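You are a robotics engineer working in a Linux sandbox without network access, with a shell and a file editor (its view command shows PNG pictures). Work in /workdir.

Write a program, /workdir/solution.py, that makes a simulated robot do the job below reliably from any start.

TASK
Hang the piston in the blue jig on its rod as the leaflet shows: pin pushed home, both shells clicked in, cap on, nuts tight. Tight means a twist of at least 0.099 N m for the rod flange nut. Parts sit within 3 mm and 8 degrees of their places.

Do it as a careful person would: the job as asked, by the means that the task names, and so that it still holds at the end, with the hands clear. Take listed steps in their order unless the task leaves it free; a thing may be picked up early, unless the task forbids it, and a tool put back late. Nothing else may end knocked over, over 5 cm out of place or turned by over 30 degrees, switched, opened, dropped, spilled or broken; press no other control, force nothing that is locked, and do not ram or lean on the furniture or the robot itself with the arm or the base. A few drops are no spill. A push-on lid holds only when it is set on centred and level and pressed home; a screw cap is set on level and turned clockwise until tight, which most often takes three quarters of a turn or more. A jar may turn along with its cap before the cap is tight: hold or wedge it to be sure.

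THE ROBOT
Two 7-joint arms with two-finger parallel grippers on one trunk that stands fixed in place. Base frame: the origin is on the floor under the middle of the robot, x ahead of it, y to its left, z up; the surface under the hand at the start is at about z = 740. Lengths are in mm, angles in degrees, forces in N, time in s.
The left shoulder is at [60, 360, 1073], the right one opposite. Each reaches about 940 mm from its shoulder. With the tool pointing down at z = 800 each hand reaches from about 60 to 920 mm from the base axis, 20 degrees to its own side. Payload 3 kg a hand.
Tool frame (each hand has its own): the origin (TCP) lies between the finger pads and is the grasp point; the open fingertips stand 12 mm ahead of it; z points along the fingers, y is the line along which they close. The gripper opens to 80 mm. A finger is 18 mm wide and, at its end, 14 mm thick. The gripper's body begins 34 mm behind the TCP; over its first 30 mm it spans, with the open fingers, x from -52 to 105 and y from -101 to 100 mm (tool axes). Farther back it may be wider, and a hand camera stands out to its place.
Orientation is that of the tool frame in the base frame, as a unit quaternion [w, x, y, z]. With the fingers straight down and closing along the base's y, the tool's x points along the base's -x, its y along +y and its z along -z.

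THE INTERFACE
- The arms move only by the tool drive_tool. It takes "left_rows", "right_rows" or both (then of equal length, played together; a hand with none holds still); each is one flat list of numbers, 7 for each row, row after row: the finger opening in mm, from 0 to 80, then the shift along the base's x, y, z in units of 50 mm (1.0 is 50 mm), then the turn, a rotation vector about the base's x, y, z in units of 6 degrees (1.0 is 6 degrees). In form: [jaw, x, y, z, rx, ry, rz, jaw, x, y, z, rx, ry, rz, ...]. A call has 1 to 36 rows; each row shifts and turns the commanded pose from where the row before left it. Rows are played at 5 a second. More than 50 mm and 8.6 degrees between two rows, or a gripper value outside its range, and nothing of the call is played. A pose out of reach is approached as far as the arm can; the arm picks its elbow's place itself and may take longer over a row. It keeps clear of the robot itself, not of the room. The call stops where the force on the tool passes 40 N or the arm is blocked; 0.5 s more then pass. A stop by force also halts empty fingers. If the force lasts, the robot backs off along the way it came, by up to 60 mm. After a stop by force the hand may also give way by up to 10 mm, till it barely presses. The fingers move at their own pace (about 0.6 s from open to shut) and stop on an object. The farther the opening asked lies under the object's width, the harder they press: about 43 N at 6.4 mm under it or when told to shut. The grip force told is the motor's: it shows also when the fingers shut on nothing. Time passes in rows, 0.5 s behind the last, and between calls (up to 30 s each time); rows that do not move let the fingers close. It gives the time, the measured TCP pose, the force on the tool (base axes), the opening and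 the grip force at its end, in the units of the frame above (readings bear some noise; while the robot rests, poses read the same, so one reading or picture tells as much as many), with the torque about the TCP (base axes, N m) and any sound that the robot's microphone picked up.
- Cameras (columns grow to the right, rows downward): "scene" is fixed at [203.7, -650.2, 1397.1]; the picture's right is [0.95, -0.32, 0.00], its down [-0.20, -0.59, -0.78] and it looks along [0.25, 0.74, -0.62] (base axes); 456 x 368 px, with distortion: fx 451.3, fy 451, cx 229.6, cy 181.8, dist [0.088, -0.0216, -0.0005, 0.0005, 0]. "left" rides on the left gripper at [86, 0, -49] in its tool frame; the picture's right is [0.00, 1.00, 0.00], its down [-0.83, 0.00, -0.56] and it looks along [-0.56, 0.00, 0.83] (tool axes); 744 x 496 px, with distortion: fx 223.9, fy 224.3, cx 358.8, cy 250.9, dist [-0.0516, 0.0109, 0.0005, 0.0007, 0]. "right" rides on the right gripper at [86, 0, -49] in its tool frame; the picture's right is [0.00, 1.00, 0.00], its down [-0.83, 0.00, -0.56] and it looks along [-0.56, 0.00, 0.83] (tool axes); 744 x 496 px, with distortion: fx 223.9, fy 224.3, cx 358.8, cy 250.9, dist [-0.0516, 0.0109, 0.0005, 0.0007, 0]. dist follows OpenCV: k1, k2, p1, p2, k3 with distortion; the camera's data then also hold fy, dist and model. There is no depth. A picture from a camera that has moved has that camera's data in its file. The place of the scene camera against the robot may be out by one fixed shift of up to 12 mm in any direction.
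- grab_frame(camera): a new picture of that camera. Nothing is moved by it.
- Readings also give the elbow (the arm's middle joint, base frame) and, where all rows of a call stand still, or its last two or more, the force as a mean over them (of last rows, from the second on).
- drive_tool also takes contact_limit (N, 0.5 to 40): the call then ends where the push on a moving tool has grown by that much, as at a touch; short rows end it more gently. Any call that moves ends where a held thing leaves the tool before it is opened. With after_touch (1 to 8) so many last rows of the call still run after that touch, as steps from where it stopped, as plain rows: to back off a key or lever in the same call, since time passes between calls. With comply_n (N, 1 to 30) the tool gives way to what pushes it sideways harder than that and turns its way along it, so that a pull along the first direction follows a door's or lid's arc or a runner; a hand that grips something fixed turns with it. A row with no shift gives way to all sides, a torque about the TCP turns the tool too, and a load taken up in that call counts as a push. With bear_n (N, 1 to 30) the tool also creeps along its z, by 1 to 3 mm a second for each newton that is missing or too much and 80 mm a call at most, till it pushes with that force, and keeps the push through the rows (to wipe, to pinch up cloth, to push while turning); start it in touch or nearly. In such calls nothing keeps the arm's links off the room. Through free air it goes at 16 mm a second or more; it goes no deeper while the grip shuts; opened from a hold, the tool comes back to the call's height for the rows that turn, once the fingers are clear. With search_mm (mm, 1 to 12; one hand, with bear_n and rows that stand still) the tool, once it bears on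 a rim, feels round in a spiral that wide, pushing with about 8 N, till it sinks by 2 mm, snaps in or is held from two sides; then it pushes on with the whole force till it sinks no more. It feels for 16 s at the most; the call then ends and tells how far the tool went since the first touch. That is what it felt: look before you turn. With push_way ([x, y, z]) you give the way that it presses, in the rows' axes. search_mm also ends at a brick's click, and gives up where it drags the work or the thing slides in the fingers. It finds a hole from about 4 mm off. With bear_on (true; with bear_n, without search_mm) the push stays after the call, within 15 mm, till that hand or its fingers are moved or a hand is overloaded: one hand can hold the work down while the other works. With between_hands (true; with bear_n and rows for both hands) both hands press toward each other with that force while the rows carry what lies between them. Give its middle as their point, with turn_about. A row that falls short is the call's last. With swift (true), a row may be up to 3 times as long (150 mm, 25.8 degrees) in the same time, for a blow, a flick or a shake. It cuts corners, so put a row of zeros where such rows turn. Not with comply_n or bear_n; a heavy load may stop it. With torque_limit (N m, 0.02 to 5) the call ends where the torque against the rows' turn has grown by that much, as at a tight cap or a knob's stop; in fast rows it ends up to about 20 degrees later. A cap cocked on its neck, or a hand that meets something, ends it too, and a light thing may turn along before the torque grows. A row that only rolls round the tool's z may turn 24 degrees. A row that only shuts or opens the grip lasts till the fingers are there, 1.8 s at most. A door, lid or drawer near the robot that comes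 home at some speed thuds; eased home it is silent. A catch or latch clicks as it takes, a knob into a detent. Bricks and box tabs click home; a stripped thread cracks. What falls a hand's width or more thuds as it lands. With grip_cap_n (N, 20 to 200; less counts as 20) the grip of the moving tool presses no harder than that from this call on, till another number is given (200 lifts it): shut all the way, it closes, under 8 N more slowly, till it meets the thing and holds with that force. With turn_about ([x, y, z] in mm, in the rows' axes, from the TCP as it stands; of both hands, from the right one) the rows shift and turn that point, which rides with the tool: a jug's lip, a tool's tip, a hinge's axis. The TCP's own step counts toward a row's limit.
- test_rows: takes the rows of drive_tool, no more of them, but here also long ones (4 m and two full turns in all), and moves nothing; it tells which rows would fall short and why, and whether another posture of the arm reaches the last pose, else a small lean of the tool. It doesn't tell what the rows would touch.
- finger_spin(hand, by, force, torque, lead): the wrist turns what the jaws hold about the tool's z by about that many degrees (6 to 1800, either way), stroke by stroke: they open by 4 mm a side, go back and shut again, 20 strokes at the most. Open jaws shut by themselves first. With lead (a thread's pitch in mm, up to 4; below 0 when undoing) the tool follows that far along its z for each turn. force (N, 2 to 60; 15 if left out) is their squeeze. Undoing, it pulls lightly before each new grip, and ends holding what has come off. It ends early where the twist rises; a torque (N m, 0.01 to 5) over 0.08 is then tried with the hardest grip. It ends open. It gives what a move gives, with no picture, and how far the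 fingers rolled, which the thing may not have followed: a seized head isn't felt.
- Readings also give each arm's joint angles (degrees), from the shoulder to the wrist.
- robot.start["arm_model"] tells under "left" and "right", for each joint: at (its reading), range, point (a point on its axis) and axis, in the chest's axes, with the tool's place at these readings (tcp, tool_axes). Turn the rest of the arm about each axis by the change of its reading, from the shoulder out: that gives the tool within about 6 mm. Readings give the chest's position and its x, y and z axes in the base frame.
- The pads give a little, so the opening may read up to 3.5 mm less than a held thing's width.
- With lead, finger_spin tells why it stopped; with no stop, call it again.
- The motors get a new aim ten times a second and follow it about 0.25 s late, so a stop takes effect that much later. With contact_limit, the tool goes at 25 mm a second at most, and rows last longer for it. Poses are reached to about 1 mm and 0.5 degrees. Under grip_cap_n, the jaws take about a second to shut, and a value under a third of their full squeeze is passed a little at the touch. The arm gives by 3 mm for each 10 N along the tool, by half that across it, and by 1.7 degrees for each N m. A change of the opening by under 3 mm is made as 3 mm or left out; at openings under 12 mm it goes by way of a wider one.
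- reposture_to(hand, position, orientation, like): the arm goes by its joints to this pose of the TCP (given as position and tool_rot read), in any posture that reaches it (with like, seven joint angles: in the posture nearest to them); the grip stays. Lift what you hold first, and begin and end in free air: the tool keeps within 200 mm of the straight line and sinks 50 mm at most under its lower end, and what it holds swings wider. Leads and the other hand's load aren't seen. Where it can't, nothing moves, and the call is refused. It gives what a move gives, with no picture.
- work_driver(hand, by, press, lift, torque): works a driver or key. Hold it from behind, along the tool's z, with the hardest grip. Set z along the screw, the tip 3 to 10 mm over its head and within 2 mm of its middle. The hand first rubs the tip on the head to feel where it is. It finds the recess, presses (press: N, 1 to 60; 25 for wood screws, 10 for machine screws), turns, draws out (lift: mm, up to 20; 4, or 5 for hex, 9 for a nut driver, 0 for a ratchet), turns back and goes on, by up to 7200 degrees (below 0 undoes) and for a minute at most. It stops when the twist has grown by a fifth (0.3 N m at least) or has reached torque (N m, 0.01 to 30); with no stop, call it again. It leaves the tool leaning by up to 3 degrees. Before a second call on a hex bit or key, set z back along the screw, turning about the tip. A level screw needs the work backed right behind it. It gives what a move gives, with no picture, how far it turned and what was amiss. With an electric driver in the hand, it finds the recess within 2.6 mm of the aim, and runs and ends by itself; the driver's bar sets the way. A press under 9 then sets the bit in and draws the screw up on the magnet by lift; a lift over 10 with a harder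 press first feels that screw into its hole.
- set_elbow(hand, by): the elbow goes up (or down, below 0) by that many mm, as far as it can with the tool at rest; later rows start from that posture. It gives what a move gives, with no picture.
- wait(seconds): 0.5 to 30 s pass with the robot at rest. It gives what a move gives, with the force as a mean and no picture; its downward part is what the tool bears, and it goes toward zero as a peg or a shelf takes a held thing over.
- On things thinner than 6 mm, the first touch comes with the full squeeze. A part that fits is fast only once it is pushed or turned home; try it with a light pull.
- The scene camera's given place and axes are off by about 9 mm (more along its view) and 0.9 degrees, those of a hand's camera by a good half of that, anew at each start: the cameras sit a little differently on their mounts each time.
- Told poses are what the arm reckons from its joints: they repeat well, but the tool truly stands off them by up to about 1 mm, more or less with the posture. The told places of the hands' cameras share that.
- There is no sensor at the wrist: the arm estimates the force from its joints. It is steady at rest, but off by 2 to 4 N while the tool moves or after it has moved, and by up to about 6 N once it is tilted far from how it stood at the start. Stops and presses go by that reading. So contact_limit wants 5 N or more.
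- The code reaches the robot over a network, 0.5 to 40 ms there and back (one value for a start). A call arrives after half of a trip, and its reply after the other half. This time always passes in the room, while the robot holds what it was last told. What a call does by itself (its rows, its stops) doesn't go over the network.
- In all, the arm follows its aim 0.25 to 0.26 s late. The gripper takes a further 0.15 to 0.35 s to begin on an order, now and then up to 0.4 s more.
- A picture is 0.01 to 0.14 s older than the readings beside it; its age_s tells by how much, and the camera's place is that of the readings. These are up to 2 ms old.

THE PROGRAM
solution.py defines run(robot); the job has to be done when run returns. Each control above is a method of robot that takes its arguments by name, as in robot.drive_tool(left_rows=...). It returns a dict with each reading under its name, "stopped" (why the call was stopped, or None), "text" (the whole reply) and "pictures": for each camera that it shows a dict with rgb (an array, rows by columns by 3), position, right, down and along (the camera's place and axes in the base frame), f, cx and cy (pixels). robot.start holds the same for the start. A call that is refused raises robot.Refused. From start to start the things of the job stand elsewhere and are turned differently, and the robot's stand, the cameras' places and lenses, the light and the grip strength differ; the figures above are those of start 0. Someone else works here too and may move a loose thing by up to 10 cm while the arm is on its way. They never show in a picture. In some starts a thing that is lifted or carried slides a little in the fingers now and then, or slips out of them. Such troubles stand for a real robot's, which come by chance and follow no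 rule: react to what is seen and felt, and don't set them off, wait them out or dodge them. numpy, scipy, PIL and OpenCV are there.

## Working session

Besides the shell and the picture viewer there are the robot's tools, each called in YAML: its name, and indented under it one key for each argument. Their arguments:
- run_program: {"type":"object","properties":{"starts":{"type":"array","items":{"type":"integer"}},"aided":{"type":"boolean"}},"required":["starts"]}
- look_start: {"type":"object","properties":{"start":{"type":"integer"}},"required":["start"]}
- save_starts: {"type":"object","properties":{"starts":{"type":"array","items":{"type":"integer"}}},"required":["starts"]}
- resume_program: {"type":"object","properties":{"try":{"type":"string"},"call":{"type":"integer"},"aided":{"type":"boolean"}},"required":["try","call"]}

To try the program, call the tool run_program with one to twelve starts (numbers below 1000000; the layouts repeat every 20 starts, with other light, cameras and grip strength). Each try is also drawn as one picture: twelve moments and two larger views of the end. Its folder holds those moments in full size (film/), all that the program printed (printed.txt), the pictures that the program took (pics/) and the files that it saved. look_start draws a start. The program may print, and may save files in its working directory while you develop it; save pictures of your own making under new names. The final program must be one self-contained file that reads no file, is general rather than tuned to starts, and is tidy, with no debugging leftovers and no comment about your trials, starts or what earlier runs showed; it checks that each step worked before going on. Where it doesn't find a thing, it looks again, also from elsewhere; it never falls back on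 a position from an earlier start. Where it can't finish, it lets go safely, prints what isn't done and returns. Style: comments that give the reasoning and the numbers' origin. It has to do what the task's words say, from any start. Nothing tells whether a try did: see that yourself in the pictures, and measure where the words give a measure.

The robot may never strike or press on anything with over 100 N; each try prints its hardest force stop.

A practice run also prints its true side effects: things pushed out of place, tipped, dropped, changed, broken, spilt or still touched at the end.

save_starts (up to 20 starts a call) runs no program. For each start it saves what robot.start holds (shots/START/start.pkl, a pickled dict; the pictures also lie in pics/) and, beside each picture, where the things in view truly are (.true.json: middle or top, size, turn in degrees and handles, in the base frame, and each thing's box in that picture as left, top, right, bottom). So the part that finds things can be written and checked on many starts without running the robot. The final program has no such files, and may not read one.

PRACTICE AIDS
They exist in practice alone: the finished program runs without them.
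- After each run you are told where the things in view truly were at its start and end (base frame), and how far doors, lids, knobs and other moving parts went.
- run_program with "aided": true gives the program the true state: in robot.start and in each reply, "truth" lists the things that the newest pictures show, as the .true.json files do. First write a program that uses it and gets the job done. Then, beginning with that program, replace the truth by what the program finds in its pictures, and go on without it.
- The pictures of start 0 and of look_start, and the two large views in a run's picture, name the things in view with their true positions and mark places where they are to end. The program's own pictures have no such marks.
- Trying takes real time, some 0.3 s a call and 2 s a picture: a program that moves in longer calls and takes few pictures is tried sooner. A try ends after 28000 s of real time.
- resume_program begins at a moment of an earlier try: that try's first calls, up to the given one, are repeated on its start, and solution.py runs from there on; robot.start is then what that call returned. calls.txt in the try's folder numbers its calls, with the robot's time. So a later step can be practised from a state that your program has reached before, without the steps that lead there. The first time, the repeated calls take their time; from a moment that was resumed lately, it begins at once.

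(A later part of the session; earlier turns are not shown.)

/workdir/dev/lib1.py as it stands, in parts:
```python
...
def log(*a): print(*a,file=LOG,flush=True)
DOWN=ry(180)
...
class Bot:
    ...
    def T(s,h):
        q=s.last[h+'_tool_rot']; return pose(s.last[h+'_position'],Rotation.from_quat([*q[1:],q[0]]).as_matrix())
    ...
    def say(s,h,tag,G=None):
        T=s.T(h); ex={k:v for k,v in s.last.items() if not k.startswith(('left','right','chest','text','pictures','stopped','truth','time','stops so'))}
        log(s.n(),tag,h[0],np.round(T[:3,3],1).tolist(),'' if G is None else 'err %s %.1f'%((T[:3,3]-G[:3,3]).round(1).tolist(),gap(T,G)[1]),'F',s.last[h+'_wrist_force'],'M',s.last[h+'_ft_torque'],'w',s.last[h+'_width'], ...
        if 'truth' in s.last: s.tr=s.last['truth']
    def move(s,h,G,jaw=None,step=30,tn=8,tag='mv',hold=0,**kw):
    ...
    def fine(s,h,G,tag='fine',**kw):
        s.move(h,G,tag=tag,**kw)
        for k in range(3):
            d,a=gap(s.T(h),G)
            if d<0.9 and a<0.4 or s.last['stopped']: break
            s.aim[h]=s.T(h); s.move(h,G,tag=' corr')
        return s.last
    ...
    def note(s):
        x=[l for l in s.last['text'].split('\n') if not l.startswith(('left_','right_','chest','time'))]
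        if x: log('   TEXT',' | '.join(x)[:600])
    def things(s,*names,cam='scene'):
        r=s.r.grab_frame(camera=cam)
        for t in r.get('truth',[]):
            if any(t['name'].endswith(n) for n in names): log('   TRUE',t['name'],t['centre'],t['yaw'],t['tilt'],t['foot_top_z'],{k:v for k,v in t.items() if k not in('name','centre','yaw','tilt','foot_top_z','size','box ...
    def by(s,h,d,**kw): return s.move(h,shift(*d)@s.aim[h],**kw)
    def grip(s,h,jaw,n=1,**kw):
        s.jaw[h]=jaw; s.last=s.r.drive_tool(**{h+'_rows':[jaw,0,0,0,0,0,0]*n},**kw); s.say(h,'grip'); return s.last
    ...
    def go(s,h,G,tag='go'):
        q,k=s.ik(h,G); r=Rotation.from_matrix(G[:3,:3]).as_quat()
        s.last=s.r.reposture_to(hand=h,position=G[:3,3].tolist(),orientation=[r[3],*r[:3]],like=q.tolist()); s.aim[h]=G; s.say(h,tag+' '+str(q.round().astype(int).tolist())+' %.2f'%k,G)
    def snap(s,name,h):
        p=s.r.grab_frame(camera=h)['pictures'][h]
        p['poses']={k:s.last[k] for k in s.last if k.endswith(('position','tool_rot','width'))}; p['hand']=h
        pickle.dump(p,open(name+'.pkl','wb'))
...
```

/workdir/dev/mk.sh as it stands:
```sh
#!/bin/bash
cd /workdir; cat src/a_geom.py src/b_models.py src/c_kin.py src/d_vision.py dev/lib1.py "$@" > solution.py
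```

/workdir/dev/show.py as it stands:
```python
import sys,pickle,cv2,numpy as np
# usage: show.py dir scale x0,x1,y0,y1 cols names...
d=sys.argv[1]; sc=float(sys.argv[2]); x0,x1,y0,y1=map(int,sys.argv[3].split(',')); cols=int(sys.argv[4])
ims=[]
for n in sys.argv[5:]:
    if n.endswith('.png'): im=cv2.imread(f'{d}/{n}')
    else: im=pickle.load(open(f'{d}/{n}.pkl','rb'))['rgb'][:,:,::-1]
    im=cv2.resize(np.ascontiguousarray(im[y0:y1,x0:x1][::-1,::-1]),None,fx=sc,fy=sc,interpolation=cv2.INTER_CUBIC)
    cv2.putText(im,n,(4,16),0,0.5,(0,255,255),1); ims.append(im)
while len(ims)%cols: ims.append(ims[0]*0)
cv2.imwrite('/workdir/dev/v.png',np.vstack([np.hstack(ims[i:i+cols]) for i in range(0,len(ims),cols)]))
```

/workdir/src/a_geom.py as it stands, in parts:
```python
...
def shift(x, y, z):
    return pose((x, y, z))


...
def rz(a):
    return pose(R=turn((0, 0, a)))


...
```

resume_program:
  try: "014_start0"
  call: 221
  aided: true

```text
start 0: the program ran to its end; ended at 316 s after 66 calls; force stops 0; side effects: pr rod is still touched; pr cap is still touched; picture: runs/015_start0/film.png
truly, at the start (base frame, mm): short connecting rod middle [406.0, 174.0, 751.0], turned -149.0 degrees; short wrist pin middle [614.0, -113.0, 757.0], turned -96.0 degrees; rod cap middle [593.0, 78.0, 754.0], turned -42.0 degrees; copper bearing shell middle [570.0, -300.0, 749.0], turned 143.0 degrees; silver bearing shell middle [342.0, 44.0, 749.0], turned 119.0 degrees; rod flange nut middle [326.0, -141.0, 746.0], turned -169.0 degrees; rod flange nut middle [453.0, -159.0, 746.0], turned -152.0 degrees; shell board middle [610.0, -153.0, 751.0], turned 174.0 degrees; leaflet middle [798.0, 22.0, 873.0], turned -82.0 degrees; new piston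 middle [500.0, 0.0, 779.0], turned -180.0 degrees; scrap tray middle [530.0, -430.0, 755.0], turned -90.0 degrees
truly, at the end (base frame, mm): short connecting rod middle [501.0, 0.0, 851.0], turned 0.0 degrees; short wrist pin middle [499.0, 0.0, 783.0], turned -90.0 degrees; rod cap middle [501.0, 1.0, 910.0], turned 0.0 degrees; copper bearing shell middle [501.0, 0.0, 884.0], turned 180.0 degrees; silver bearing shell middle [403.0, 161.0, 751.0], turned 94.0 degrees; rod flange nut middle [326.0, -141.0, 746.0], turned -169.0 degrees; rod flange nut middle [453.0, -159.0, 746.0], turned -152.0 degrees; new piston middle [500.0, 0.0, 779.0], turned 180.0 degrees; shell board middle [612.0, -153.0, 751.0], turned 175.0 degrees; leaflet middle [798.0, 22.0, 873.0], turned -82.0 degrees; scrap tray middle [530.0, -430.0, 755.0], turned -90.0 degrees; wear plate middle [350.0, -545.0, 743.0], turned -90.0 degrees
```

```bash
cd /workdir && grep -v "joints allow.*\]$" runs/015_start0/log.txt | sed 's/ M \[[^]]*\] w / w /' | cut -c1-170;  python3 dev/show.py runs/015_start0 1.5 230,510,150,420 4 s0 s2 s3 s4 f0 f1 f2 f3; tail -1 runs/015_start0/calls.txt
```

```text
 mv l [386.6, 161.1, 827.2] err [-0.2, 0.1, -0.4] 0.2 F [-0.5, 0.3, 0.2] w 33.7 0.0 J [-10, 9, 39, 153, -1, 30, 29] t 243.0  
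 mv l [340.1, 165.9, 782.8] err [-0.9, 0.4, -0.0] 0.3 F [-1.2, -1.9, -0.6] w 33.7 0.2 J [14, 12, 13, 163, -31, 5, 71] t 244.1  
 mv l [340.6, 164.9, 752.6] err [-0.4, -0.6, -0.2] 0.2 F [-1.1, -0.8, 0.7] w 33.7 0.0 J [26, 20, 0, 160, -38, 0, 77] t 245.8  
 grip l [340.9, 165.2, 752.8]  F [-1.4, -0.9, 0.7] w 0.0 33.0 J [25, 20, 0, 160, -38, 0, 77] t 246.9  
   TRUE silver bearing shell [403.0, 161.0, 751.0] 94.0 11 [736.0, 766.0] {}
 mv l [340.6, 165.8, 962.9] err [-0.4, 0.3, 0.1] 0.2 F [0.4, 0.2, -0.1] w 0.0 33.4 J [5, -31, 33, 163, 23, 46, 32] t 249.0  
   TRUE silver bearing shell [403.0, 161.0, 751.0] 94.0 11 [736.0, 766.0] {}
 go [4, 16, 25, 113, -9, 53, -99] 0.56 l [594.0, 78.2, 978.9] err [0.7, 0.3, 0.2] 0.3 F [-0.8, -1.5, -0.5] w 0.0 33.2 J [5, 17, 24, 112, -8, 53, -99] t 252.9  
 mv l [593.3, 78.1, 788.8] err [0.0, 0.2, 0.1] 0.2 F [-0.2, -0.2, 1.4] w 0.0 33.3 J [10, 37, 17, 114, -19, 32, -92] t 255.0  
   TRUE rod cap [593.0, 78.0, 754.0] -42.0 0 [740.0, 768.0] {}
   TRUE silver bearing shell [403.0, 161.0, 751.0] 94.0 11 [736.0, 766.0] {}
 mv l [593.3, 77.8, 760.9] err [0.0, -0.1, 0.2] 0.2 F [0.4, 0.5, 0.2] w 0.0 33.6 J [11, 40, 16, 113, -21, 30, -91] t 257.6  
   TRUE rod cap [593.0, 78.0, 754.0] -42.0 0 [740.0, 768.0] {}
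   TRUE silver bearing shell [403.0, 161.0, 751.0] 94.0 11 [736.0, 766.0] {}
 grip l [593.3, 77.8, 760.9]  F [0.5, 0.5, 0.3] w 24.0 0.0 J [11, 40, 16, 113, -21, 30, -91] t 258.8  
 mv l [594.2, 78.2, 786.7] err [0.9, 0.3, 1.0] 0.3 F [-0.1, 0.0, 0.8] w 24.0 0.0 J [10, 37, 17, 114, -20, 32, -92] t 259.5  
   TRUE rod cap [593.0, 78.0, 754.0] -42.0 0 [740.0, 768.0] {}
   TRUE silver bearing shell [403.0, 161.0, 751.0] 94.0 11 [736.0, 766.0] {}
 mv l [593.3, 78.1, 791.0] err [0.0, 0.2, 0.8] 0.3 F [-0.9, -0.2, -0.3] w 0.0 32.7 J [10, 36, 18, 114, -20, 32, -92] t 260.8  
 mv l [593.8, 78.1, 770.8] err [0.5, 0.2, 0.6] 0.2 F [-0.9, -0.9, -0.5] w 0.0 33.8 J [11, 39, 17, 113, -20, 30, -91] t 261.6  
 mv l [593.7, 77.0, 759.7] err [0.4, -0.9, 14.5] 0.1 F [-0.3, -0.2, 0.4] w 0.0 33.1 J [11, 41, 16, 112, -21, 30, -91] t 263.9 stopped in row 9 (left hand): the force on t
   TEXT left joints allow a turn about the tool's z of: [140.0, -260.0] | stops so far: 2, the hardest at 43 N | stopped in row 9 (left hand): the force on the tool chang
   TRUE rod cap [593.0, 78.0, 754.0] -42.0 0 [740.0, 768.0] {}
   TRUE silver bearing shell [403.0, 161.0, 751.0] 94.0 11 [736.0, 766.0] {}
 mv l [593.8, 77.1, 759.7] err [0.5, -0.8, 14.5] 0.1 F [-0.7, -1.0, 0.2] w 0.0 33.3 J [11, 41, 16, 112, -21, 30, -90] t 265.4 stopped in row 5 (left hand): the force on t
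   TEXT left joints allow a turn about the tool's z of: [140.0, -260.0] | stops so far: 2, the hardest at 43 N | stopped in row 5 (left hand): the force on the tool chang
   TRUE rod cap [593.0, 78.0, 754.0] -42.0 0 [740.0, 768.0] {}
   TRUE silver bearing shell [403.0, 161.0, 751.0] 94.0 11 [736.0, 766.0] {}
 mv l [593.8, 77.1, 759.7] err [0.5, -0.8, 14.5] 0.1 F [0.2, -1.5, 1.8] w 0.0 33.3 J [11, 41, 16, 112, -21, 30, -91] t 267.4 stopped in row 7 (left hand): the force on th
   TEXT left joints allow a turn about the tool's z of: [140.0, -260.0] | stops so far: 2, the hardest at 43 N | stopped in row 7 (left hand): the force on the tool chang
   TRUE rod cap [593.0, 78.0, 754.0] -42.0 0 [740.0, 768.0] {}
   TRUE silver bearing shell [403.0, 161.0, 751.0] 94.0 11 [736.0, 766.0] {}
 mv l [593.5, 77.3, 759.7] err [0.2, -0.6, 14.5] 0.2 F [-0.7, 0.0, 2.2] w 0.0 33.4 J [11, 41, 16, 112, -22, 30, -90] t 269.5 stopped in row 8 (left hand): the force on th
   TEXT left joints allow a turn about the tool's z of: [140.0, -260.0] | stops so far: 2, the hardest at 43 N | stopped in row 8 (left hand): the force on the tool chang
   TRUE rod cap [593.0, 78.0, 754.0] -43.0 0 [740.0, 768.0] {}
   TRUE silver bearing shell [403.0, 161.0, 751.0] 94.0 11 [736.0, 766.0] {}
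 mv l [594.5, 77.0, 759.7] err [1.2, -0.9, 14.5] 0.3 F [-0.6, -0.6, 3.7] w 0.0 32.9 J [11, 41, 16, 112, -22, 30, -90] t 271.8 stopped in row 8 (left hand): the force on t
   TEXT left joints allow a turn about the tool's z of: [140.0, -260.0] | stops so far: 2, the hardest at 43 N | stopped in row 8 (left hand): the force on the tool chang
   TRUE rod cap [594.0, 78.0, 754.0] -43.0 0 [740.0, 768.0] {}
   TRUE silver bearing shell [403.0, 161.0, 751.0] 94.0 11 [736.0, 766.0] {}
 mv l [593.7, 77.3, 799.5] err [-0.8, 0.3, -0.2] 0.5 F [-0.2, -0.4, -0.2] w 0.0 33.0 J [9, 36, 18, 114, -20, 34, -91] t 272.8  
 grip l [593.6, 77.3, 799.6]  F [-0.6, -0.4, -0.4] w 40.0 0.0 J [9, 36, 18, 114, -20, 34, -91] t 274.0  
 mv l [575.3, 60.0, 801.4] err [-0.5, 1.3, -0.6] 0.2 F [-0.5, -0.2, 0.4] w 40.0 0.0 J [11, 34, 19, 116, -20, 33, -89] t 275.0  
 mv l [574.9, 59.7, 771.6] err [-0.9, 1.0, -0.4] 0.2 F [-0.6, -0.1, 0.1] w 40.0 0.1 J [12, 38, 18, 114, -21, 30, -88] t 276.7  
 grip l [574.8, 59.7, 771.4]  F [-0.7, -0.1, 0.1] w 21.9 43.6 J [12, 38, 18, 114, -21, 30, -88] t 277.8  
 mv l [574.3, 59.8, 801.1] err [-1.5, 1.1, -0.9] 0.4 F [-1.3, -0.7, -0.2] w 21.9 43.2 J [10, 35, 19, 116, -20, 33, -89] t 278.6  
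   TRUE rod cap [592.0, 79.0, 784.0] -43.0 0 [770.0, 798.0] {}
   TRUE silver bearing shell [403.0, 161.0, 751.0] 94.0 11 [736.0, 766.0] {}
 mv l [574.7, 209.5, 801.8] err [0.4, -0.3, 0.7] 0.1 F [-1.0, -1.2, 0.0] w 21.9 42.8 J [-5, 27, 19, 129, -19, 27, -103] t 280.1  
 mv l [507.0, 230.6, 803.0] err [1.0, 0.6, 1.0] 0.3 F [-1.6, -1.6, -1.3] w 21.9 43.2 J [22, 18, -5, 143, 5, 19, 13] t 284.1  
 mv l [506.9, 230.1, 773.9] err [0.9, 0.1, 1.6] 0.4 F [-1.2, -0.2, 0.9] w 21.9 42.6 J [23, 23, -5, 142, 8, 15, 11] t 285.8  
 grip l [506.7, 230.2, 772.9]  F [-1.9, -0.4, 0.5] w 29.8 0.1 J [23, 23, -5, 142, 8, 15, 11] t 287.4  
   TRUE rod cap [481.0, 230.0, 754.0] 90.0 0 [740.0, 768.0] {}
   TRUE silver bearing shell [403.0, 161.0, 751.0] 94.0 11 [736.0, 766.0] {}
 mv l [508.1, 230.5, 765.0] err [0.1, 0.5, 0.0] 0.3 F [-1.8, -2.6, 0.4] w 29.8 0.1 J [14, 44, -1, 103, 10, 81, 6] t 289.3  
 grip l [507.9, 230.4, 765.0]  F [-1.5, -2.9, 0.3] w 22.0 42.8 J [14, 44, -1, 103, 10, 81, 6] t 290.5  
 mv l [507.7, 230.2, 815.0] err [-0.3, 0.2, 0.0] 0.4 F [-1.3, -3.7, -0.7] w 22.0 42.9 J [14, 37, -2, 105, 10, 85, 6] t 291.4  
 mv l [482.4, 229.9, 820.5] err [-0.6, -0.1, -1.0] 0.3 F [-0.6, 1.3, -0.6] w 22.0 43.0 J [118, 73, -66, 150, 142, 33, -60] t 295.9  
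   TRUE rod cap [493.0, 230.0, 793.0] 90.0 90 [755.0, 832.0] {}
   TRUE silver bearing shell [403.0, 161.0, 751.0] 94.0 11 [736.0, 766.0] {}
 mv l [483.1, 229.9, 805.8] err [0.1, -0.1, 0.3] 0.1 F [-0.6, 1.7, 3.4] w 22.0 43.1 J [117, 75, -64, 148, 145, 33, -60] t 297.7  
 grip l [483.1, 229.9, 805.8]  F [-0.4, 1.4, 0.8] w 32.0 0.1 J [117, 75, -64, 148, 145, 33, -60] t 299.5  
   TRUE rod cap [494.0, 230.0, 779.0] 90.0 90 [740.0, 817.0] {}
   TRUE silver bearing shell [403.0, 161.0, 751.0] 94.0 11 [736.0, 766.0] {}
 mv l [493.3, 229.7, 806.5] err [-0.7, -0.3, 0.0] 0.0 F [-1.9, -3.1, 0.4] w 32.0 0.1 J [65, 62, -61, 105, 47, 102, -22] t 302.5  
   TRUE rod cap [494.0, 230.0, 779.0] 90.0 90 [740.0, 817.0] {}
   TRUE silver bearing shell [403.0, 161.0, 751.0] 94.0 11 [736.0, 766.0] {}
 grip l [494.1, 230.4, 806.3]  F [-0.9, -2.8, 0.8] w 22.0 43.0 J [65, 62, -61, 104, 47, 102, -22] t 303.7  
 mv l [493.6, 230.3, 865.9] err [-0.4, 0.3, -0.6] 0.3 F [-0.9, -3.0, -1.8] w 22.0 43.3 J [68, 58, -66, 106, 44, 107, -22] t 304.6  
   TRUE rod cap [493.0, 230.0, 838.0] 90.0 90 [800.0, 877.0] {}
   TRUE silver bearing shell [403.0, 161.0, 751.0] 94.0 11 [736.0, 766.0] {}
 mv l [493.0, 230.3, 1026.0] err [-1.0, 0.3, -0.5] 0.4 F [-0.9, -2.4, -1.0] w 22.0 43.0 J [74, 46, -78, 101, 33, 120, -18] t 306.6  
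[[-2.22044605e-16  1.00000000e+00  2.71926215e-32  5.00500000e+02]
 [ 7.43144825e-01  1.65011299e-16 -6.69130606e-01  2.80000000e+01]
 [-6.69130606e-01 -1.48576841e-16 -7.43144825e-01  9.09000000e+02]
 [ 0.00000000e+00  0.00000000e+00  0.00000000e+00  1.00000000e+00]] [[ 3.13053598e-16 -1.00000000e+00 -8.19448655e-17  5.00500000e+02]
 [-7.43144825e-01 -2.87475979e-16  6.69130606e-01 -2.80000000e+01]
 [-6.69130606e-01 -1.48576841e-16 -7.43144825e-01  9.09000000e+02]
 [ 0.00000000e+00  0.00000000e+00  0.00000000e+00  1.00000000e+00]]
 go [48, -5, -24, 139, 59, 43, -110] 0.86 l [499.9, 87.9, 1008.9] err [-0.6, -0.1, -0.1] 0.2 F [-1.8, 0.7, -1.6] w 22.0 43.1 J [47, -5, -23, 139, 59, 43, -110] t 310.3  
 fine l [501.1, 27.9, 954.3] err [0.6, -0.1, 0.3] 0.2 F [-1.1, 1.1, -1.7] w 22.0 43.0 J [50, 7, -19, 134, 72, 39, -117] t 311.4  
   TRUE short connecting rod [501.0, 0.0, 851.0] 0.0 0 [769.0, 933.0] {}
   TRUE rod cap [501.0, 0.0, 954.0] 0.0 180 [940.0, 968.0] {}
   TRUE silver bearing shell [403.0, 161.0, 751.0] 94.0 11 [736.0, 766.0] {}
 mv l [501.1, 28.3, 909.6] err [0.6, 0.3, 3.6] 0.1 F [-1.7, 0.9, 0.2] w 22.0 43.3 J [49, 13, -18, 133, 80, 39, -125] t 315.6 stopped in row 16 (left hand): the force on t
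   TRUE short connecting rod [501.0, 0.0, 851.0] 0.0 0 [769.0, 933.0] {}
   TRUE rod cap [501.0, 1.0, 910.0] 0.0 180 [896.0, 924.0] {}
   TRUE silver bearing shell [403.0, 161.0, 751.0] 94.0 11 [736.0, 766.0] {}
287 315.6 s grab_frame
```

View /workdir/dev/v.png

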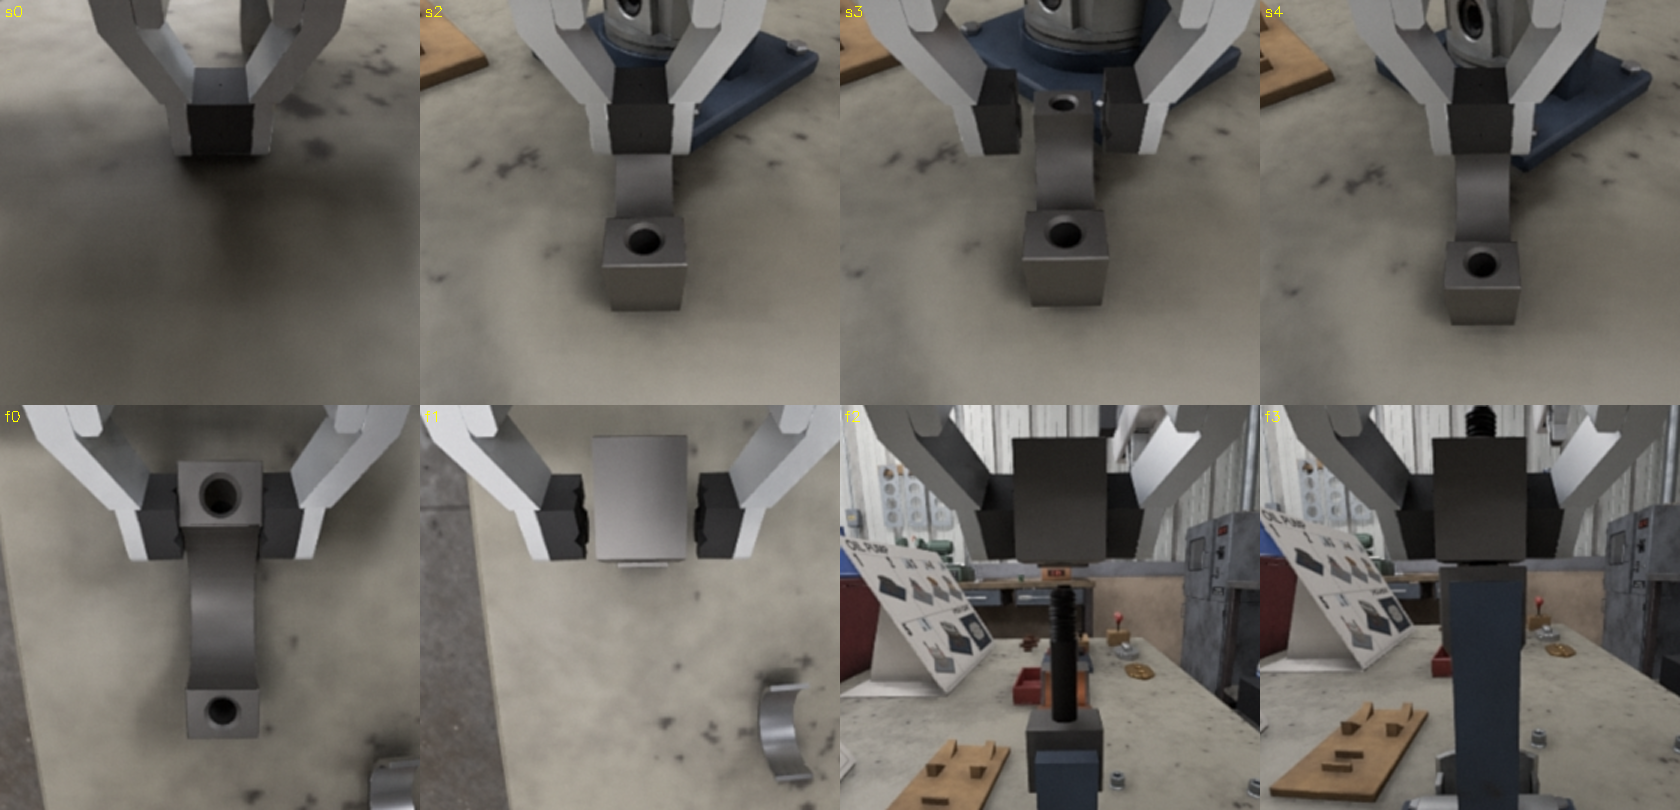

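```bash
cd /workdir && cat > dev/e15.py <<'E'
J=shift(500.7,0,783)
BIG=J@shift(0,0,112)
def run(robot):
    b=Bot(robot); b.jaw['left']=0; b.jaw['right']=0
    h='left'
    b.grip(h,34); b.move(h,b.aim[h]@shift(0,0,-50)); b.things('cap','rod',cam=h); b.by(h,(0,60,60)); b.go(h,shift(400,380,1080)@DOWN)
    h='right'
    for (x,y,a),sy in (((453,-159,-2),-30),((326,-141,-19),30)):
        G=shift(x,y,755.2)@rz(a)@DOWN
        b.grip(h,30)
        b.go(h,shift(0,0,220)@G)
        b.move(h,shift(0,0,20)@G); b.move(h,G,contact_limit=8); b.grip(h,0)
        b.snap('n0_%d'%sy,h)
        b.by(h,(0,0,220))
        D=BIG@shift(0,sy,38.5+15.2)@DOWN
        b.move(h,shift(0,0,25)@D)
        b.fine(h,shift(0,0,6)@D); b.snap('n1_%d'%sy,h); b.things('nut',cam=h)
        b.move(h,shift(0,0,-14)@D,contact_limit=6,step=2); b.things('nut',cam=h); b.snap('n2_%d'%sy,h)
        for k in range(4):
            try: b.last=robot.finger_spin(hand=h,by=720 if k else 180,torque=0.13,lead=1.25)
            except Exception as e: log(e); break
            b.say(h,'spin'); b.note(); b.things('nut','rod','piston',cam=h); b.snap('n%d_%d'%(k+3,sy),h)
        b.aim[h]=b.T(h); b.jaw[h]=30
        b.by(h,(0,0,60))
E
dev/mk.sh dev/e15.py
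```

```text
(no output)
```

resume_program:
  try: "015_start0"
  call: 287
  aided: true

```text
start 0: the program ran to its end; ended at 524 s after 62 calls; force stops 0; side effects: none; picture: runs/016_start0/film.png
truly, at the start (base frame, mm): short connecting rod middle [406.0, 174.0, 751.0], turned -149.0 degrees; short wrist pin middle [614.0, -113.0, 757.0], turned -96.0 degrees; rod cap middle [593.0, 78.0, 754.0], turned -42.0 degrees; copper bearing shell middle [570.0, -300.0, 749.0], turned 143.0 degrees; silver bearing shell middle [342.0, 44.0, 749.0], turned 119.0 degrees; rod flange nut middle [326.0, -141.0, 746.0], turned -169.0 degrees; rod flange nut middle [453.0, -159.0, 746.0], turned -152.0 degrees; shell board middle [610.0, -153.0, 751.0], turned 174.0 degrees; leaflet middle [798.0, 22.0, 873.0], turned -82.0 degrees; new piston middle [500.0, 0.0, 779.0], turned -180.0 degrees; scrap tray middle [530.0, -430.0, 755.0], turned -90.0 degrees
truly, at the end (base frame, mm): short connecting rod middle [500.0, 0.0, 851.0], turned -7.0 degrees; short wrist pin middle [499.0, 1.0, 783.0], turned -96.0 degrees; rod cap middle [500.0, 0.0, 909.0], turned -7.0 degrees; copper bearing shell middle [500.0, 0.0, 884.0], turned 173.0 degrees; silver bearing shell middle [403.0, 161.0, 751.0], turned 94.0 degrees; rod flange nut middle [327.0, -141.0, 746.0], turned -169.0 degrees; rod flange nut middle [497.0, -30.0, 929.0], turned -165.0 degrees; new piston middle [500.0, 1.0, 779.0], turned 174.0 degrees; shell board middle [612.0, -153.0, 751.0], turned 175.0 degrees; leaflet middle [798.0, 22.0, 873.0], turned -82.0 degrees
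```

```bash
cd /workdir && grep -v "joints allow.*\]$" runs/016_start0/log.txt | grep -v "TRUE new\|TRUE short" | sed 's/ J \[[^]]*\] t / t /' | cut -c1-420;  python3 dev/show.py runs/016_start0 2 280,450,200,400 6 n{0,1,2,3,4,6}_-30 n{0,1,2,3,4,6}_30; tail -1 runs/016_start0/calls.txt
```

```text
 grip l [500.5, 27.7, 909.3]  F [-1.1, -0.3, 0.8] M [0.28, -0.12, 0.34] w 34.0 0.1 t 317.6  
 mv l [499.5, 61.4, 946.2] err [-1.2, -0.9, -0.5] 0.6 F [-0.3, -0.4, 0.4] M [0.34, -0.22, 0.25] w 34.0 0.0 t 318.6  
   TRUE rod cap [501.0, 1.0, 909.0] 0.0 180 [895.0, 923.0] {}
 mv l [500.2, 121.4, 1006.7] err [-0.5, -0.9, 0.0] 0.5 F [-1.2, 0.2, -1.2] M [0.11, -0.38, 0.21] w 34.0 0.1 t 319.7  
 go [9, -39, -11, 153, -7, 66, 3] 0.78 l [400.1, 379.9, 1080.5] err [0.1, -0.1, 0.5] 0.3 F [-0.8, -1.0, 0.3] M [0.27, -0.17, -0.03] w 34.0 0.0 t 323.2  
 grip r [400.2, -380.1, 1079.7]  F [-0.1, -0.3, 0.1] M [0.0, -0.04, 0.04] w 30.0 0.1 t 324.3  
 go [13, -10, 14, 146, 4, 45, 26] 0.33 r [452.6, -158.9, 974.6] err [-0.4, 0.1, -0.6] 0.2 F [-0.5, -1.7, 0.6] M [0.19, -0.33, 0.07] w 30.0 0.1 t 326.0  
 mv r [452.8, -158.6, 774.6] err [-0.2, 0.4, -0.6] 0.3 F [-0.6, -0.6, 1.0] M [-0.01, -0.24, 0.0] w 30.0 0.0 t 327.9  
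 mv r [452.8, -158.9, 755.1] err [-0.2, 0.1, -0.1] 0.2 F [-1.0, -1.2, 0.9] M [0.05, -0.22, 0.16] w 30.0 0.1 t 329.3  
 grip r [452.8, -158.9, 755.1]  F [-1.0, -1.1, 0.7] M [0.05, -0.22, 0.16] w 12.3 42.7 t 330.4  
 mv r [452.8, -158.8, 975.4] err [-0.2, 0.2, 0.2] 0.2 F [-0.4, 0.0, -1.2] M [-0.02, -0.13, -0.09] w 12.3 43.4 t 332.6  
 mv r [500.4, -29.7, 973.5] err [-0.3, 0.3, -0.2] 0.2 F [-0.6, -0.7, 0.5] M [0.07, -0.31, 0.08] w 12.3 43.1 t 334.1  
 fine r [500.2, -29.7, 954.7] err [-0.5, 0.3, 0.0] 0.3 F [-0.4, -0.1, 1.5] M [-0.04, -0.18, 0.0] w 12.3 43.1 t 334.8  
   TRUE rod flange nut [326.0, -141.0, 746.0] -169.0 0 [740.0, 752.0] {}
   TRUE rod flange nut [500.0, -30.0, 946.0] -150.0 0 [940.0, 952.0] {}
 mv r [500.5, -30.0, 945.3] err [-0.2, 0.0, 10.6] 0.3 F [0.2, 0.0, 1.7] M [-0.1, 0.04, 0.19] w 12.3 42.6 t 336.7 stopped in row 6 (right hand): the force on the tool changed 
   TRUE rod flange nut [326.0, -141.0, 746.0] -169.0 0 [740.0, 752.0] {}
   TRUE rod flange nut [500.0, -30.0, 936.0] -150.0 0 [930.0, 942.0] {}
 spin r [500.3, -30.5, 945.0]  F [0.5, -0.7, 0.5] M [-0.01, 0.07, -0.02] w 21.6 0.1 t 353.0  {'fingers rolled': 180.0, 'strokes': 2}
   TEXT stops so far: 2, the hardest at 43 N | fingers rolled: 180.0 | strokes: 2
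   TRUE rod flange nut [326.0, -141.0, 746.0] -169.0 0 [740.0, 752.0] {}
   TRUE rod flange nut [500.0, -30.0, 936.0] 30.0 0 [930.0, 942.0] {}
 spin r [500.0, -29.5, 942.9]  F [-0.8, -0.1, 0.6] M [0.03, -0.24, -0.04] w 21.6 0.1 t 401.9  {'fingers rolled': 720.0, 'strokes': 5}
   TEXT stops so far: 2, the hardest at 43 N | fingers rolled: 720.0 | strokes: 5
   TRUE rod flange nut [326.0, -141.0, 746.0] -169.0 0 [740.0, 752.0] {}
   TRUE rod flange nut [500.0, -30.0, 933.0] 29.0 0 [927.0, 939.0] {}
 spin r [499.8, -30.2, 941.1]  F [-1.2, -0.9, 0.4] M [0.04, -0.28, 0.06] w 21.6 0.0 t 451.4  {'fingers rolled': 720.0, 'strokes': 5}
   TEXT stops so far: 2, the hardest at 43 N | fingers rolled: 720.0 | strokes: 5
   TRUE rod flange nut [326.0, -141.0, 746.0] -169.0 0 [740.0, 752.0] {}
   TRUE rod flange nut [500.0, -30.0, 931.0] 29.0 0 [925.0, 937.0] {}
 spin r [499.0, -30.1, 939.4]  F [-0.9, -2.0, 0.5] M [0.16, -0.19, 0.08] w 21.6 0.1 t 497.3 the twist at the wrist rose to the torque asked for {'fingers rolled': 527.0, 'strokes': 5}
   TEXT stops so far: 2, the hardest at 43 N | fingers rolled: 527.0 | strokes: 5 | stopped: the twist at the wrist rose to the torque asked for
   TRUE rod flange nut [326.0, -141.0, 746.0] -169.0 0 [740.0, 752.0] {}
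   TRUE rod flange nut [496.0, -30.0, 929.0] -166.0 0 [923.0, 935.0] {}
 mv r [498.7, -30.4, 998.8] err [-0.3, -0.3, -0.6] 0.0 F [-0.6, -0.8, -0.4] M [0.08, -0.19, -0.01] w 29.6 0.0 t 498.3  
 grip r [498.7, -30.4, 998.7]  F [-1.3, -0.6, -0.4] M [0.07, -0.26, -0.02] w 29.6 0.1 t 499.0  
 go [17, -30, 24, 162, 16, 47, 46] 0.93 r [326.0, -140.7, 975.5] err [0.0, 0.3, 0.3] 0.3 F [-0.7, 0.2, 0.0] M [0.16, -0.08, -0.01] w 29.6 0.2 t 501.0  
 mv r [325.7, -140.7, 775.1] err [-0.3, 0.3, -0.1] 0.3 F [-0.5, -0.5, 0.7] M [0.14, -0.21, 0.06] w 29.6 0.0 t 502.9  
 mv r [326.4, -140.9, 755.0] err [0.4, 0.1, -0.2] 0.3 F [-0.5, -1.7, 1.3] M [0.12, -0.16, 0.05] w 29.6 0.0 t 504.3  
 grip r [326.4, -140.9, 755.0]  F [-0.5, -1.7, 1.4] M [0.13, -0.16, 0.05] w 12.3 43.6 t 505.2  
 mv r [326.3, -141.4, 826.0] err [0.3, -0.4, -149.2] 0.0 F [-0.1, 0.3, -0.9] M [-0.16, -0.14, -0.1] w 0.0 33.3 t 506.5 stopped in row 3 (right hand): the held thing left the tool; 
 mv r [499.7, 30.0, 974.5] err [-1.0, 0.0, 0.8] 0.5 F [-0.7, -0.9, -0.8] M [0.0, -0.29, -0.11] w 0.0 32.8 t 509.0  
 fine r [500.1, 29.8, 954.5] err [-0.6, -0.2, -0.2] 0.4 F [0.0, -0.2, 1.2] M [0.08, -0.2, 0.15] w 0.0 33.7 t 509.8  
  corr r [501.1, 29.6, 955.6] err [0.4, -0.4, 0.9] 0.5 F [-0.8, -1.4, 0.0] M [0.07, -0.18, 0.04] w 0.0 33.5 t 510.6  
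  corr r [499.7, 29.9, 954.0] err [-1.0, -0.1, -0.7] 0.4 F [0.4, -1.9, -0.5] M [0.12, -0.09, 0.01] w 0.0 33.2 t 511.3  
  corr r [501.3, 30.4, 954.9] err [0.6, 0.4, 0.2] 0.6 F [-0.3, -0.6, -1.3] M [0.05, -0.15, -0.03] w 0.0 33.3 t 512.0  
   TRUE rod flange nut [327.0, -141.0, 746.0] -169.0 0 [740.0, 752.0] {}
   TRUE rod flange nut [496.0, -30.0, 929.0] -166.0 0 [923.0, 935.0] {}
 mv r [502.0, 30.8, 945.3] err [1.3, 0.8, 10.6] 0.6 F [-1.0, -0.6, 1.8] M [0.1, -0.18, 0.01] w 0.0 33.2 t 514.1 stopped in row 7 (right hand): the force on the tool changed 
   TRUE rod flange nut [327.0, -141.0, 746.0] -169.0 0 [740.0, 752.0] {}
   TRUE rod flange nut [497.0, -30.0, 929.0] -165.0 0 [923.0, 935.0] {}
 spin r [501.6, 29.8, 945.3]  F [-0.3, -0.6, 0.5] M [0.09, -0.05, 0.0] w 0.0 33.2 t 516.2 the jaws are shut, and hold nothing {'fingers rolled': 0.0, 'strokes': 0}
   TEXT stops so far: 2, the hardest at 43 N | fingers rolled: 0.0 | strokes: 0 | stopped: the jaws are shut, and hold nothing
   TRUE rod flange nut [327.0, -141.0, 746.0] -169.0 0 [740.0, 752.0] {}
   TRUE rod flange nut [497.0, -30.0, 929.0] -165.0 0 [923.0, 935.0] {}
 spin r [501.6, 29.9, 945.3]  F [-0.5, -0.7, 0.6] M [0.1, -0.07, 0.0] w 0.0 33.0 t 518.4 the jaws are shut, and hold nothing {'fingers rolled': 0.0, 'strokes': 0}
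   TEXT stops so far: 2, the hardest at 43 N | fingers rolled: 0.0 | strokes: 0 | stopped: the jaws are shut, and hold nothing
   TRUE rod flange nut [327.0, -141.0, 746.0] -169.0 0 [740.0, 752.0] {}
   TRUE rod flange nut [497.0, -30.0, 929.0] -165.0 0 [923.0, 935.0] {}
 spin r [501.6, 29.9, 945.3]  F [-0.3, -0.7, 0.5] M [0.1, -0.05, -0.01] w 0.0 33.2 t 520.5 the jaws are shut, and hold nothing {'fingers rolled': 0.0, 'strokes': 0}
   TEXT stops so far: 2, the hardest at 43 N | fingers rolled: 0.0 | strokes: 0 | stopped: the jaws are shut, and hold nothing
   TRUE rod flange nut [327.0, -141.0, 746.0] -169.0 0 [740.0, 752.0] {}
   TRUE rod flange nut [497.0, -30.0, 929.0] -165.0 0 [923.0, 935.0] {}
 spin r [501.6, 29.8, 945.3]  F [-0.4, -0.6, 0.5] M [0.1, -0.06, -0.01] w 0.0 33.2 t 522.6 the jaws are shut, and hold nothing {'fingers rolled': 0.0, 'strokes': 0}
   TEXT stops so far: 2, the hardest at 43 N | fingers rolled: 0.0 | strokes: 0 | stopped: the jaws are shut, and hold nothing
   TRUE rod flange nut [327.0, -141.0, 746.0] -169.0 0 [740.0, 752.0] {}
   TRUE rod flange nut [497.0, -30.0, 929.0] -165.0 0 [923.0, 935.0] {}
 mv r [501.0, 30.3, 1004.7] err [-0.6, 0.5, -0.6] 0.0 F [0.2, -0.4, -0.6] M [0.09, -0.16, 0.0] w 30.0 0.0 t 524.1  
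349 524.1 s drive_tool
```

View /workdir/dev/v.png

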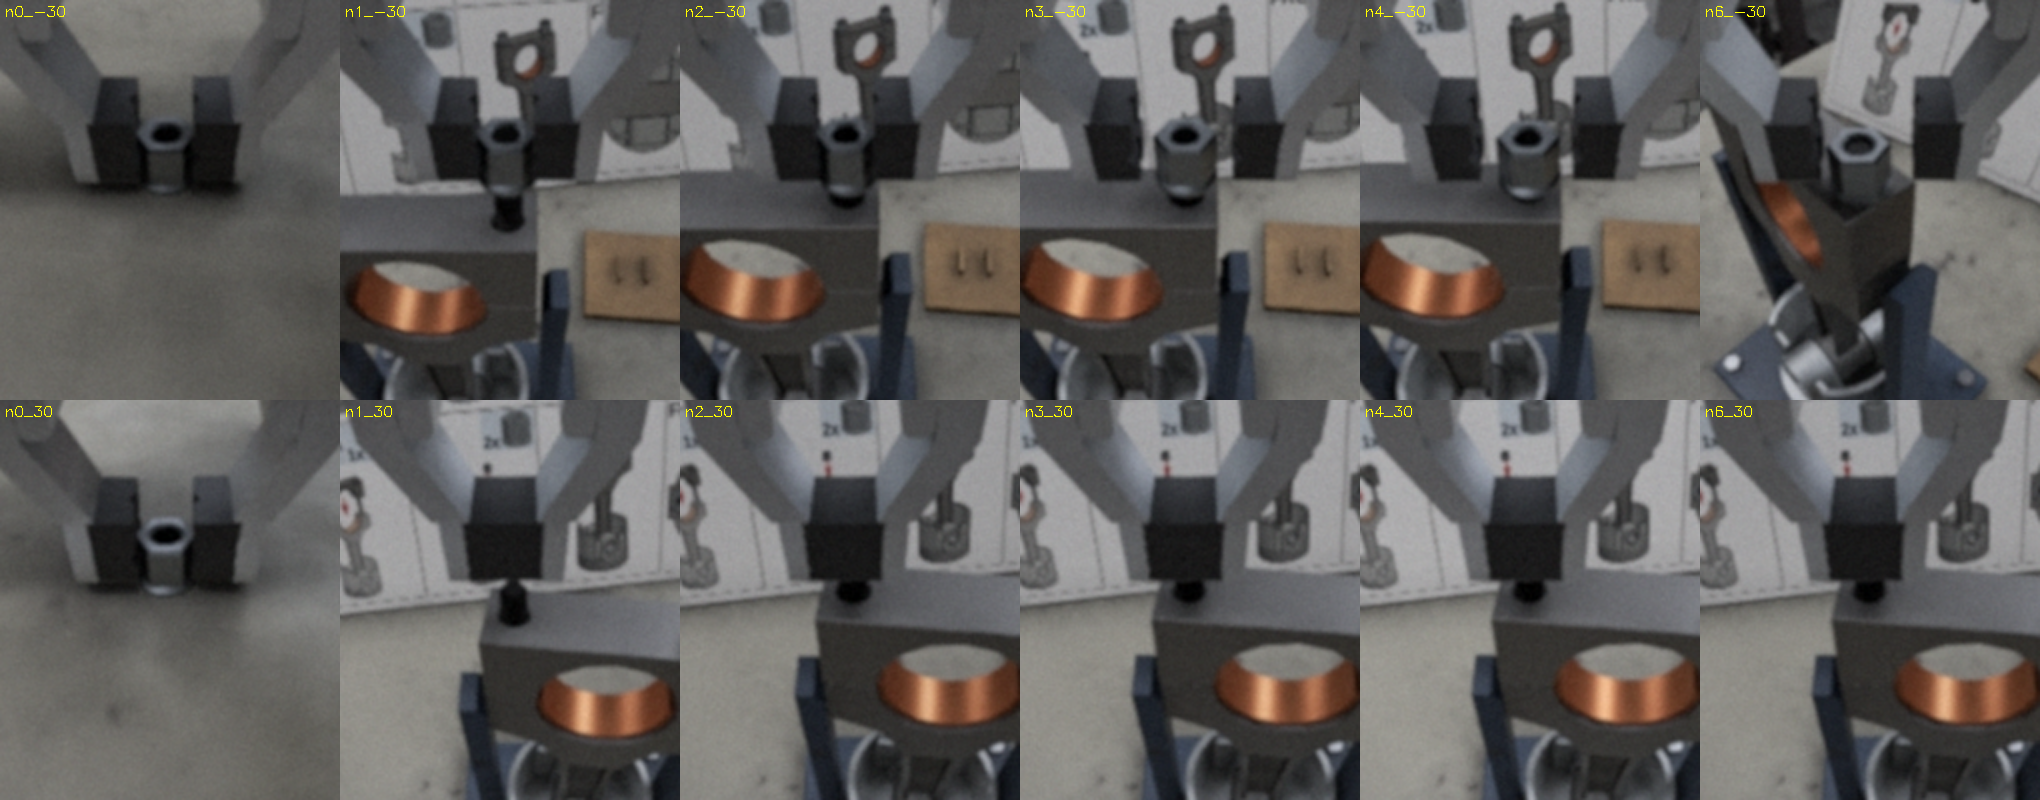

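```bash
cd /workdir; grep -n spin runs/016_start0/calls.txt | head -5; cat > dev/e16.py <<'E'
def run(robot):
    b=Bot(robot); h='right'
    b.things('nut','rod','piston',cam=h)
    for tq in (0.10,0.13,0.16,0.2,0.25,0.3,0.4,0.6,1.0):
        try: b.last=robot.finger_spin(hand=h,by=120,torque=tq,lead=1.25)
        except Exception as e: log(e); break
        b.say(h,'spin %.2f'%tq); b.things('nut','rod',cam=h)
E
dev/mk.sh dev/e16.py
```

```text
307:307 353.0 s finger_spin
310:310 401.9 s finger_spin
313:313 451.4 s finger_spin
316:316 497.3 s finger_spin
337:337 516.2 s finger_spin
```

resume_program:
  try: "016_start0"
  call: 316
  aided: true

```text
start 0: the program ran to its end; ended at 645 s after 19 calls; force stops 0; side effects: none; picture: runs/017_start0/film.png
truly, at the start (base frame, mm): short connecting rod middle [406.0, 174.0, 751.0], turned -149.0 degrees; short wrist pin middle [614.0, -113.0, 757.0], turned -96.0 degrees; rod cap middle [593.0, 78.0, 754.0], turned -42.0 degrees; copper bearing shell middle [570.0, -300.0, 749.0], turned 143.0 degrees; silver bearing shell middle [342.0, 44.0, 749.0], turned 119.0 degrees; rod flange nut middle [326.0, -141.0, 746.0], turned -169.0 degrees; rod flange nut middle [453.0, -159.0, 746.0], turned -152.0 degrees; shell board middle [610.0, -153.0, 751.0], turned 174.0 degrees; leaflet middle [798.0, 22.0, 873.0], turned -82.0 degrees; new piston middle [500.0, 0.0, 779.0], turned -180.0 degrees; scrap tray middle [530.0, -430.0, 755.0], turned -90.0 degrees
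truly, at the end (base frame, mm): short connecting rod middle [501.0, 0.0, 851.0], turned -8.0 degrees; rod cap middle [501.0, 0.0, 909.0], turned -8.0 degrees; copper bearing shell middle [501.0, 0.0, 884.0], turned 172.0 degrees; silver bearing shell middle [403.0, 161.0, 751.0], turned 94.0 degrees; rod flange nut middle [326.0, -141.0, 746.0], turned -169.0 degrees; rod flange nut middle [497.0, -30.0, 929.0], turned -168.0 degrees; new piston middle [501.0, 0.0, 779.0], turned 173.0 degrees; shell board middle [612.0, -153.0, 751.0], turned 175.0 degrees; leaflet middle [798.0, 22.0, 873.0], turned -82.0 degrees; scrap tray middle [530.0, -430.0, 755.0], turned -90.0 degrees
```

```bash
cd /workdir; grep -v "joints allow.*\]$" runs/017_start0/log.txt | grep -v "TRUE new\|326.0" | sed 's/ J \[[^]]*\] t / t /' | cut -c1-300
```

```text
   TRUE short connecting rod [500.0, 0.0, 851.0] -7.0 0 [769.0, 933.0] {}
   TRUE rod flange nut [496.0, -30.0, 929.0] -166.0 0 [923.0, 935.0] {}
 spin 0.10 r [499.0, -29.4, 939.6]  F [-0.5, -0.6, -0.8] M [-0.02, -0.29, 0.12] w 21.6 0.0 t 509.0 the twist at the wrist rose to the torque asked for {'fingers rolled': 2.0, 'strokes': 2}
   TRUE short connecting rod [501.0, 0.0, 851.0] -8.0 1 [769.0, 933.0] {}
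   TRUE rod flange nut [498.0, -30.0, 929.0] -167.0 1 [923.0, 935.0] {}
 spin 0.13 r [498.8, -29.2, 939.6]  F [-0.8, -0.6, -0.5] M [0.0, -0.33, -0.01] w 21.7 0.1 t 520.4 the twist at the wrist rose to the torque asked for {'fingers rolled': 1.0, 'strokes': 2}
   TRUE short connecting rod [501.0, 0.0, 851.0] -8.0 1 [769.0, 933.0] {}
   TRUE rod flange nut [498.0, -30.0, 929.0] -167.0 1 [923.0, 935.0] {}
 spin 0.16 r [497.5, -30.0, 939.4]  F [-0.1, -0.7, 0.3] M [0.03, -0.14, -0.09] w 21.6 0.0 t 538.4  {'fingers rolled': 120.0, 'strokes': 3}
   TRUE short connecting rod [501.0, 0.0, 851.0] -8.0 1 [769.0, 933.0] {}
   TRUE rod flange nut [498.0, -30.0, 929.0] -167.0 1 [923.0, 935.0] {}
 spin 0.20 r [496.9, -30.3, 939.4]  F [-0.8, -1.2, -0.1] M [0.1, -0.27, -0.09] w 21.6 0.1 t 556.4  {'fingers rolled': 120.0, 'strokes': 3}
   TRUE short connecting rod [500.0, 0.0, 851.0] -8.0 0 [769.0, 933.0] {}
   TRUE rod flange nut [496.0, -30.0, 929.0] -167.0 0 [923.0, 935.0] {}
 spin 0.25 r [496.2, -31.0, 939.9]  F [0.0, 0.1, -0.5] M [-0.01, 0.0, -0.09] w 21.6 0.0 t 574.2  {'fingers rolled': 120.0, 'strokes': 3}
   TRUE short connecting rod [501.0, 0.0, 851.0] -8.0 1 [769.0, 933.0] {}
   TRUE rod flange nut [497.0, -30.0, 929.0] -168.0 1 [923.0, 935.0] {}
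 spin 0.30 r [497.0, -30.0, 939.5]  F [-0.1, -0.9, -0.2] M [0.04, -0.08, 0.1] w 21.6 0.2 t 592.0  {'fingers rolled': 120.0, 'strokes': 3}
   TRUE short connecting rod [501.0, 0.0, 851.0] -8.0 0 [769.0, 933.0] {}
   TRUE rod flange nut [497.0, -30.0, 929.0] -168.0 0 [923.0, 935.0] {}
 spin 0.40 r [495.9, -30.6, 939.7]  F [-0.1, -1.6, -0.5] M [0.15, -0.2, 0.01] w 21.6 0.2 t 610.0  {'fingers rolled': 120.0, 'strokes': 3}
   TRUE short connecting rod [501.0, 0.0, 851.0] -8.0 0 [769.0, 933.0] {}
   TRUE rod flange nut [497.0, -30.0, 929.0] -168.0 0 [923.0, 935.0] {}
 spin 0.60 r [496.3, -30.3, 939.6]  F [-0.3, -1.6, -1.1] M [0.09, -0.11, -0.03] w 21.6 0.1 t 627.5  {'fingers rolled': 120.0, 'strokes': 3}
   TRUE short connecting rod [501.0, 0.0, 851.0] -8.0 0 [769.0, 933.0] {}
   TRUE rod flange nut [497.0, -30.0, 929.0] -168.0 0 [923.0, 935.0] {}
 spin 1.00 r [496.8, -30.1, 939.7]  F [-1.0, -1.3, 0.7] M [0.04, -0.26, -0.05] w 21.6 0.1 t 645.0  {'fingers rolled': 120.0, 'strokes': 3}
   TRUE short connecting rod [501.0, 0.0, 851.0] -8.0 0 [769.0, 933.0] {}
   TRUE rod flange nut [497.0, -30.0, 929.0] -168.0 0 [923.0, 935.0] {}
```

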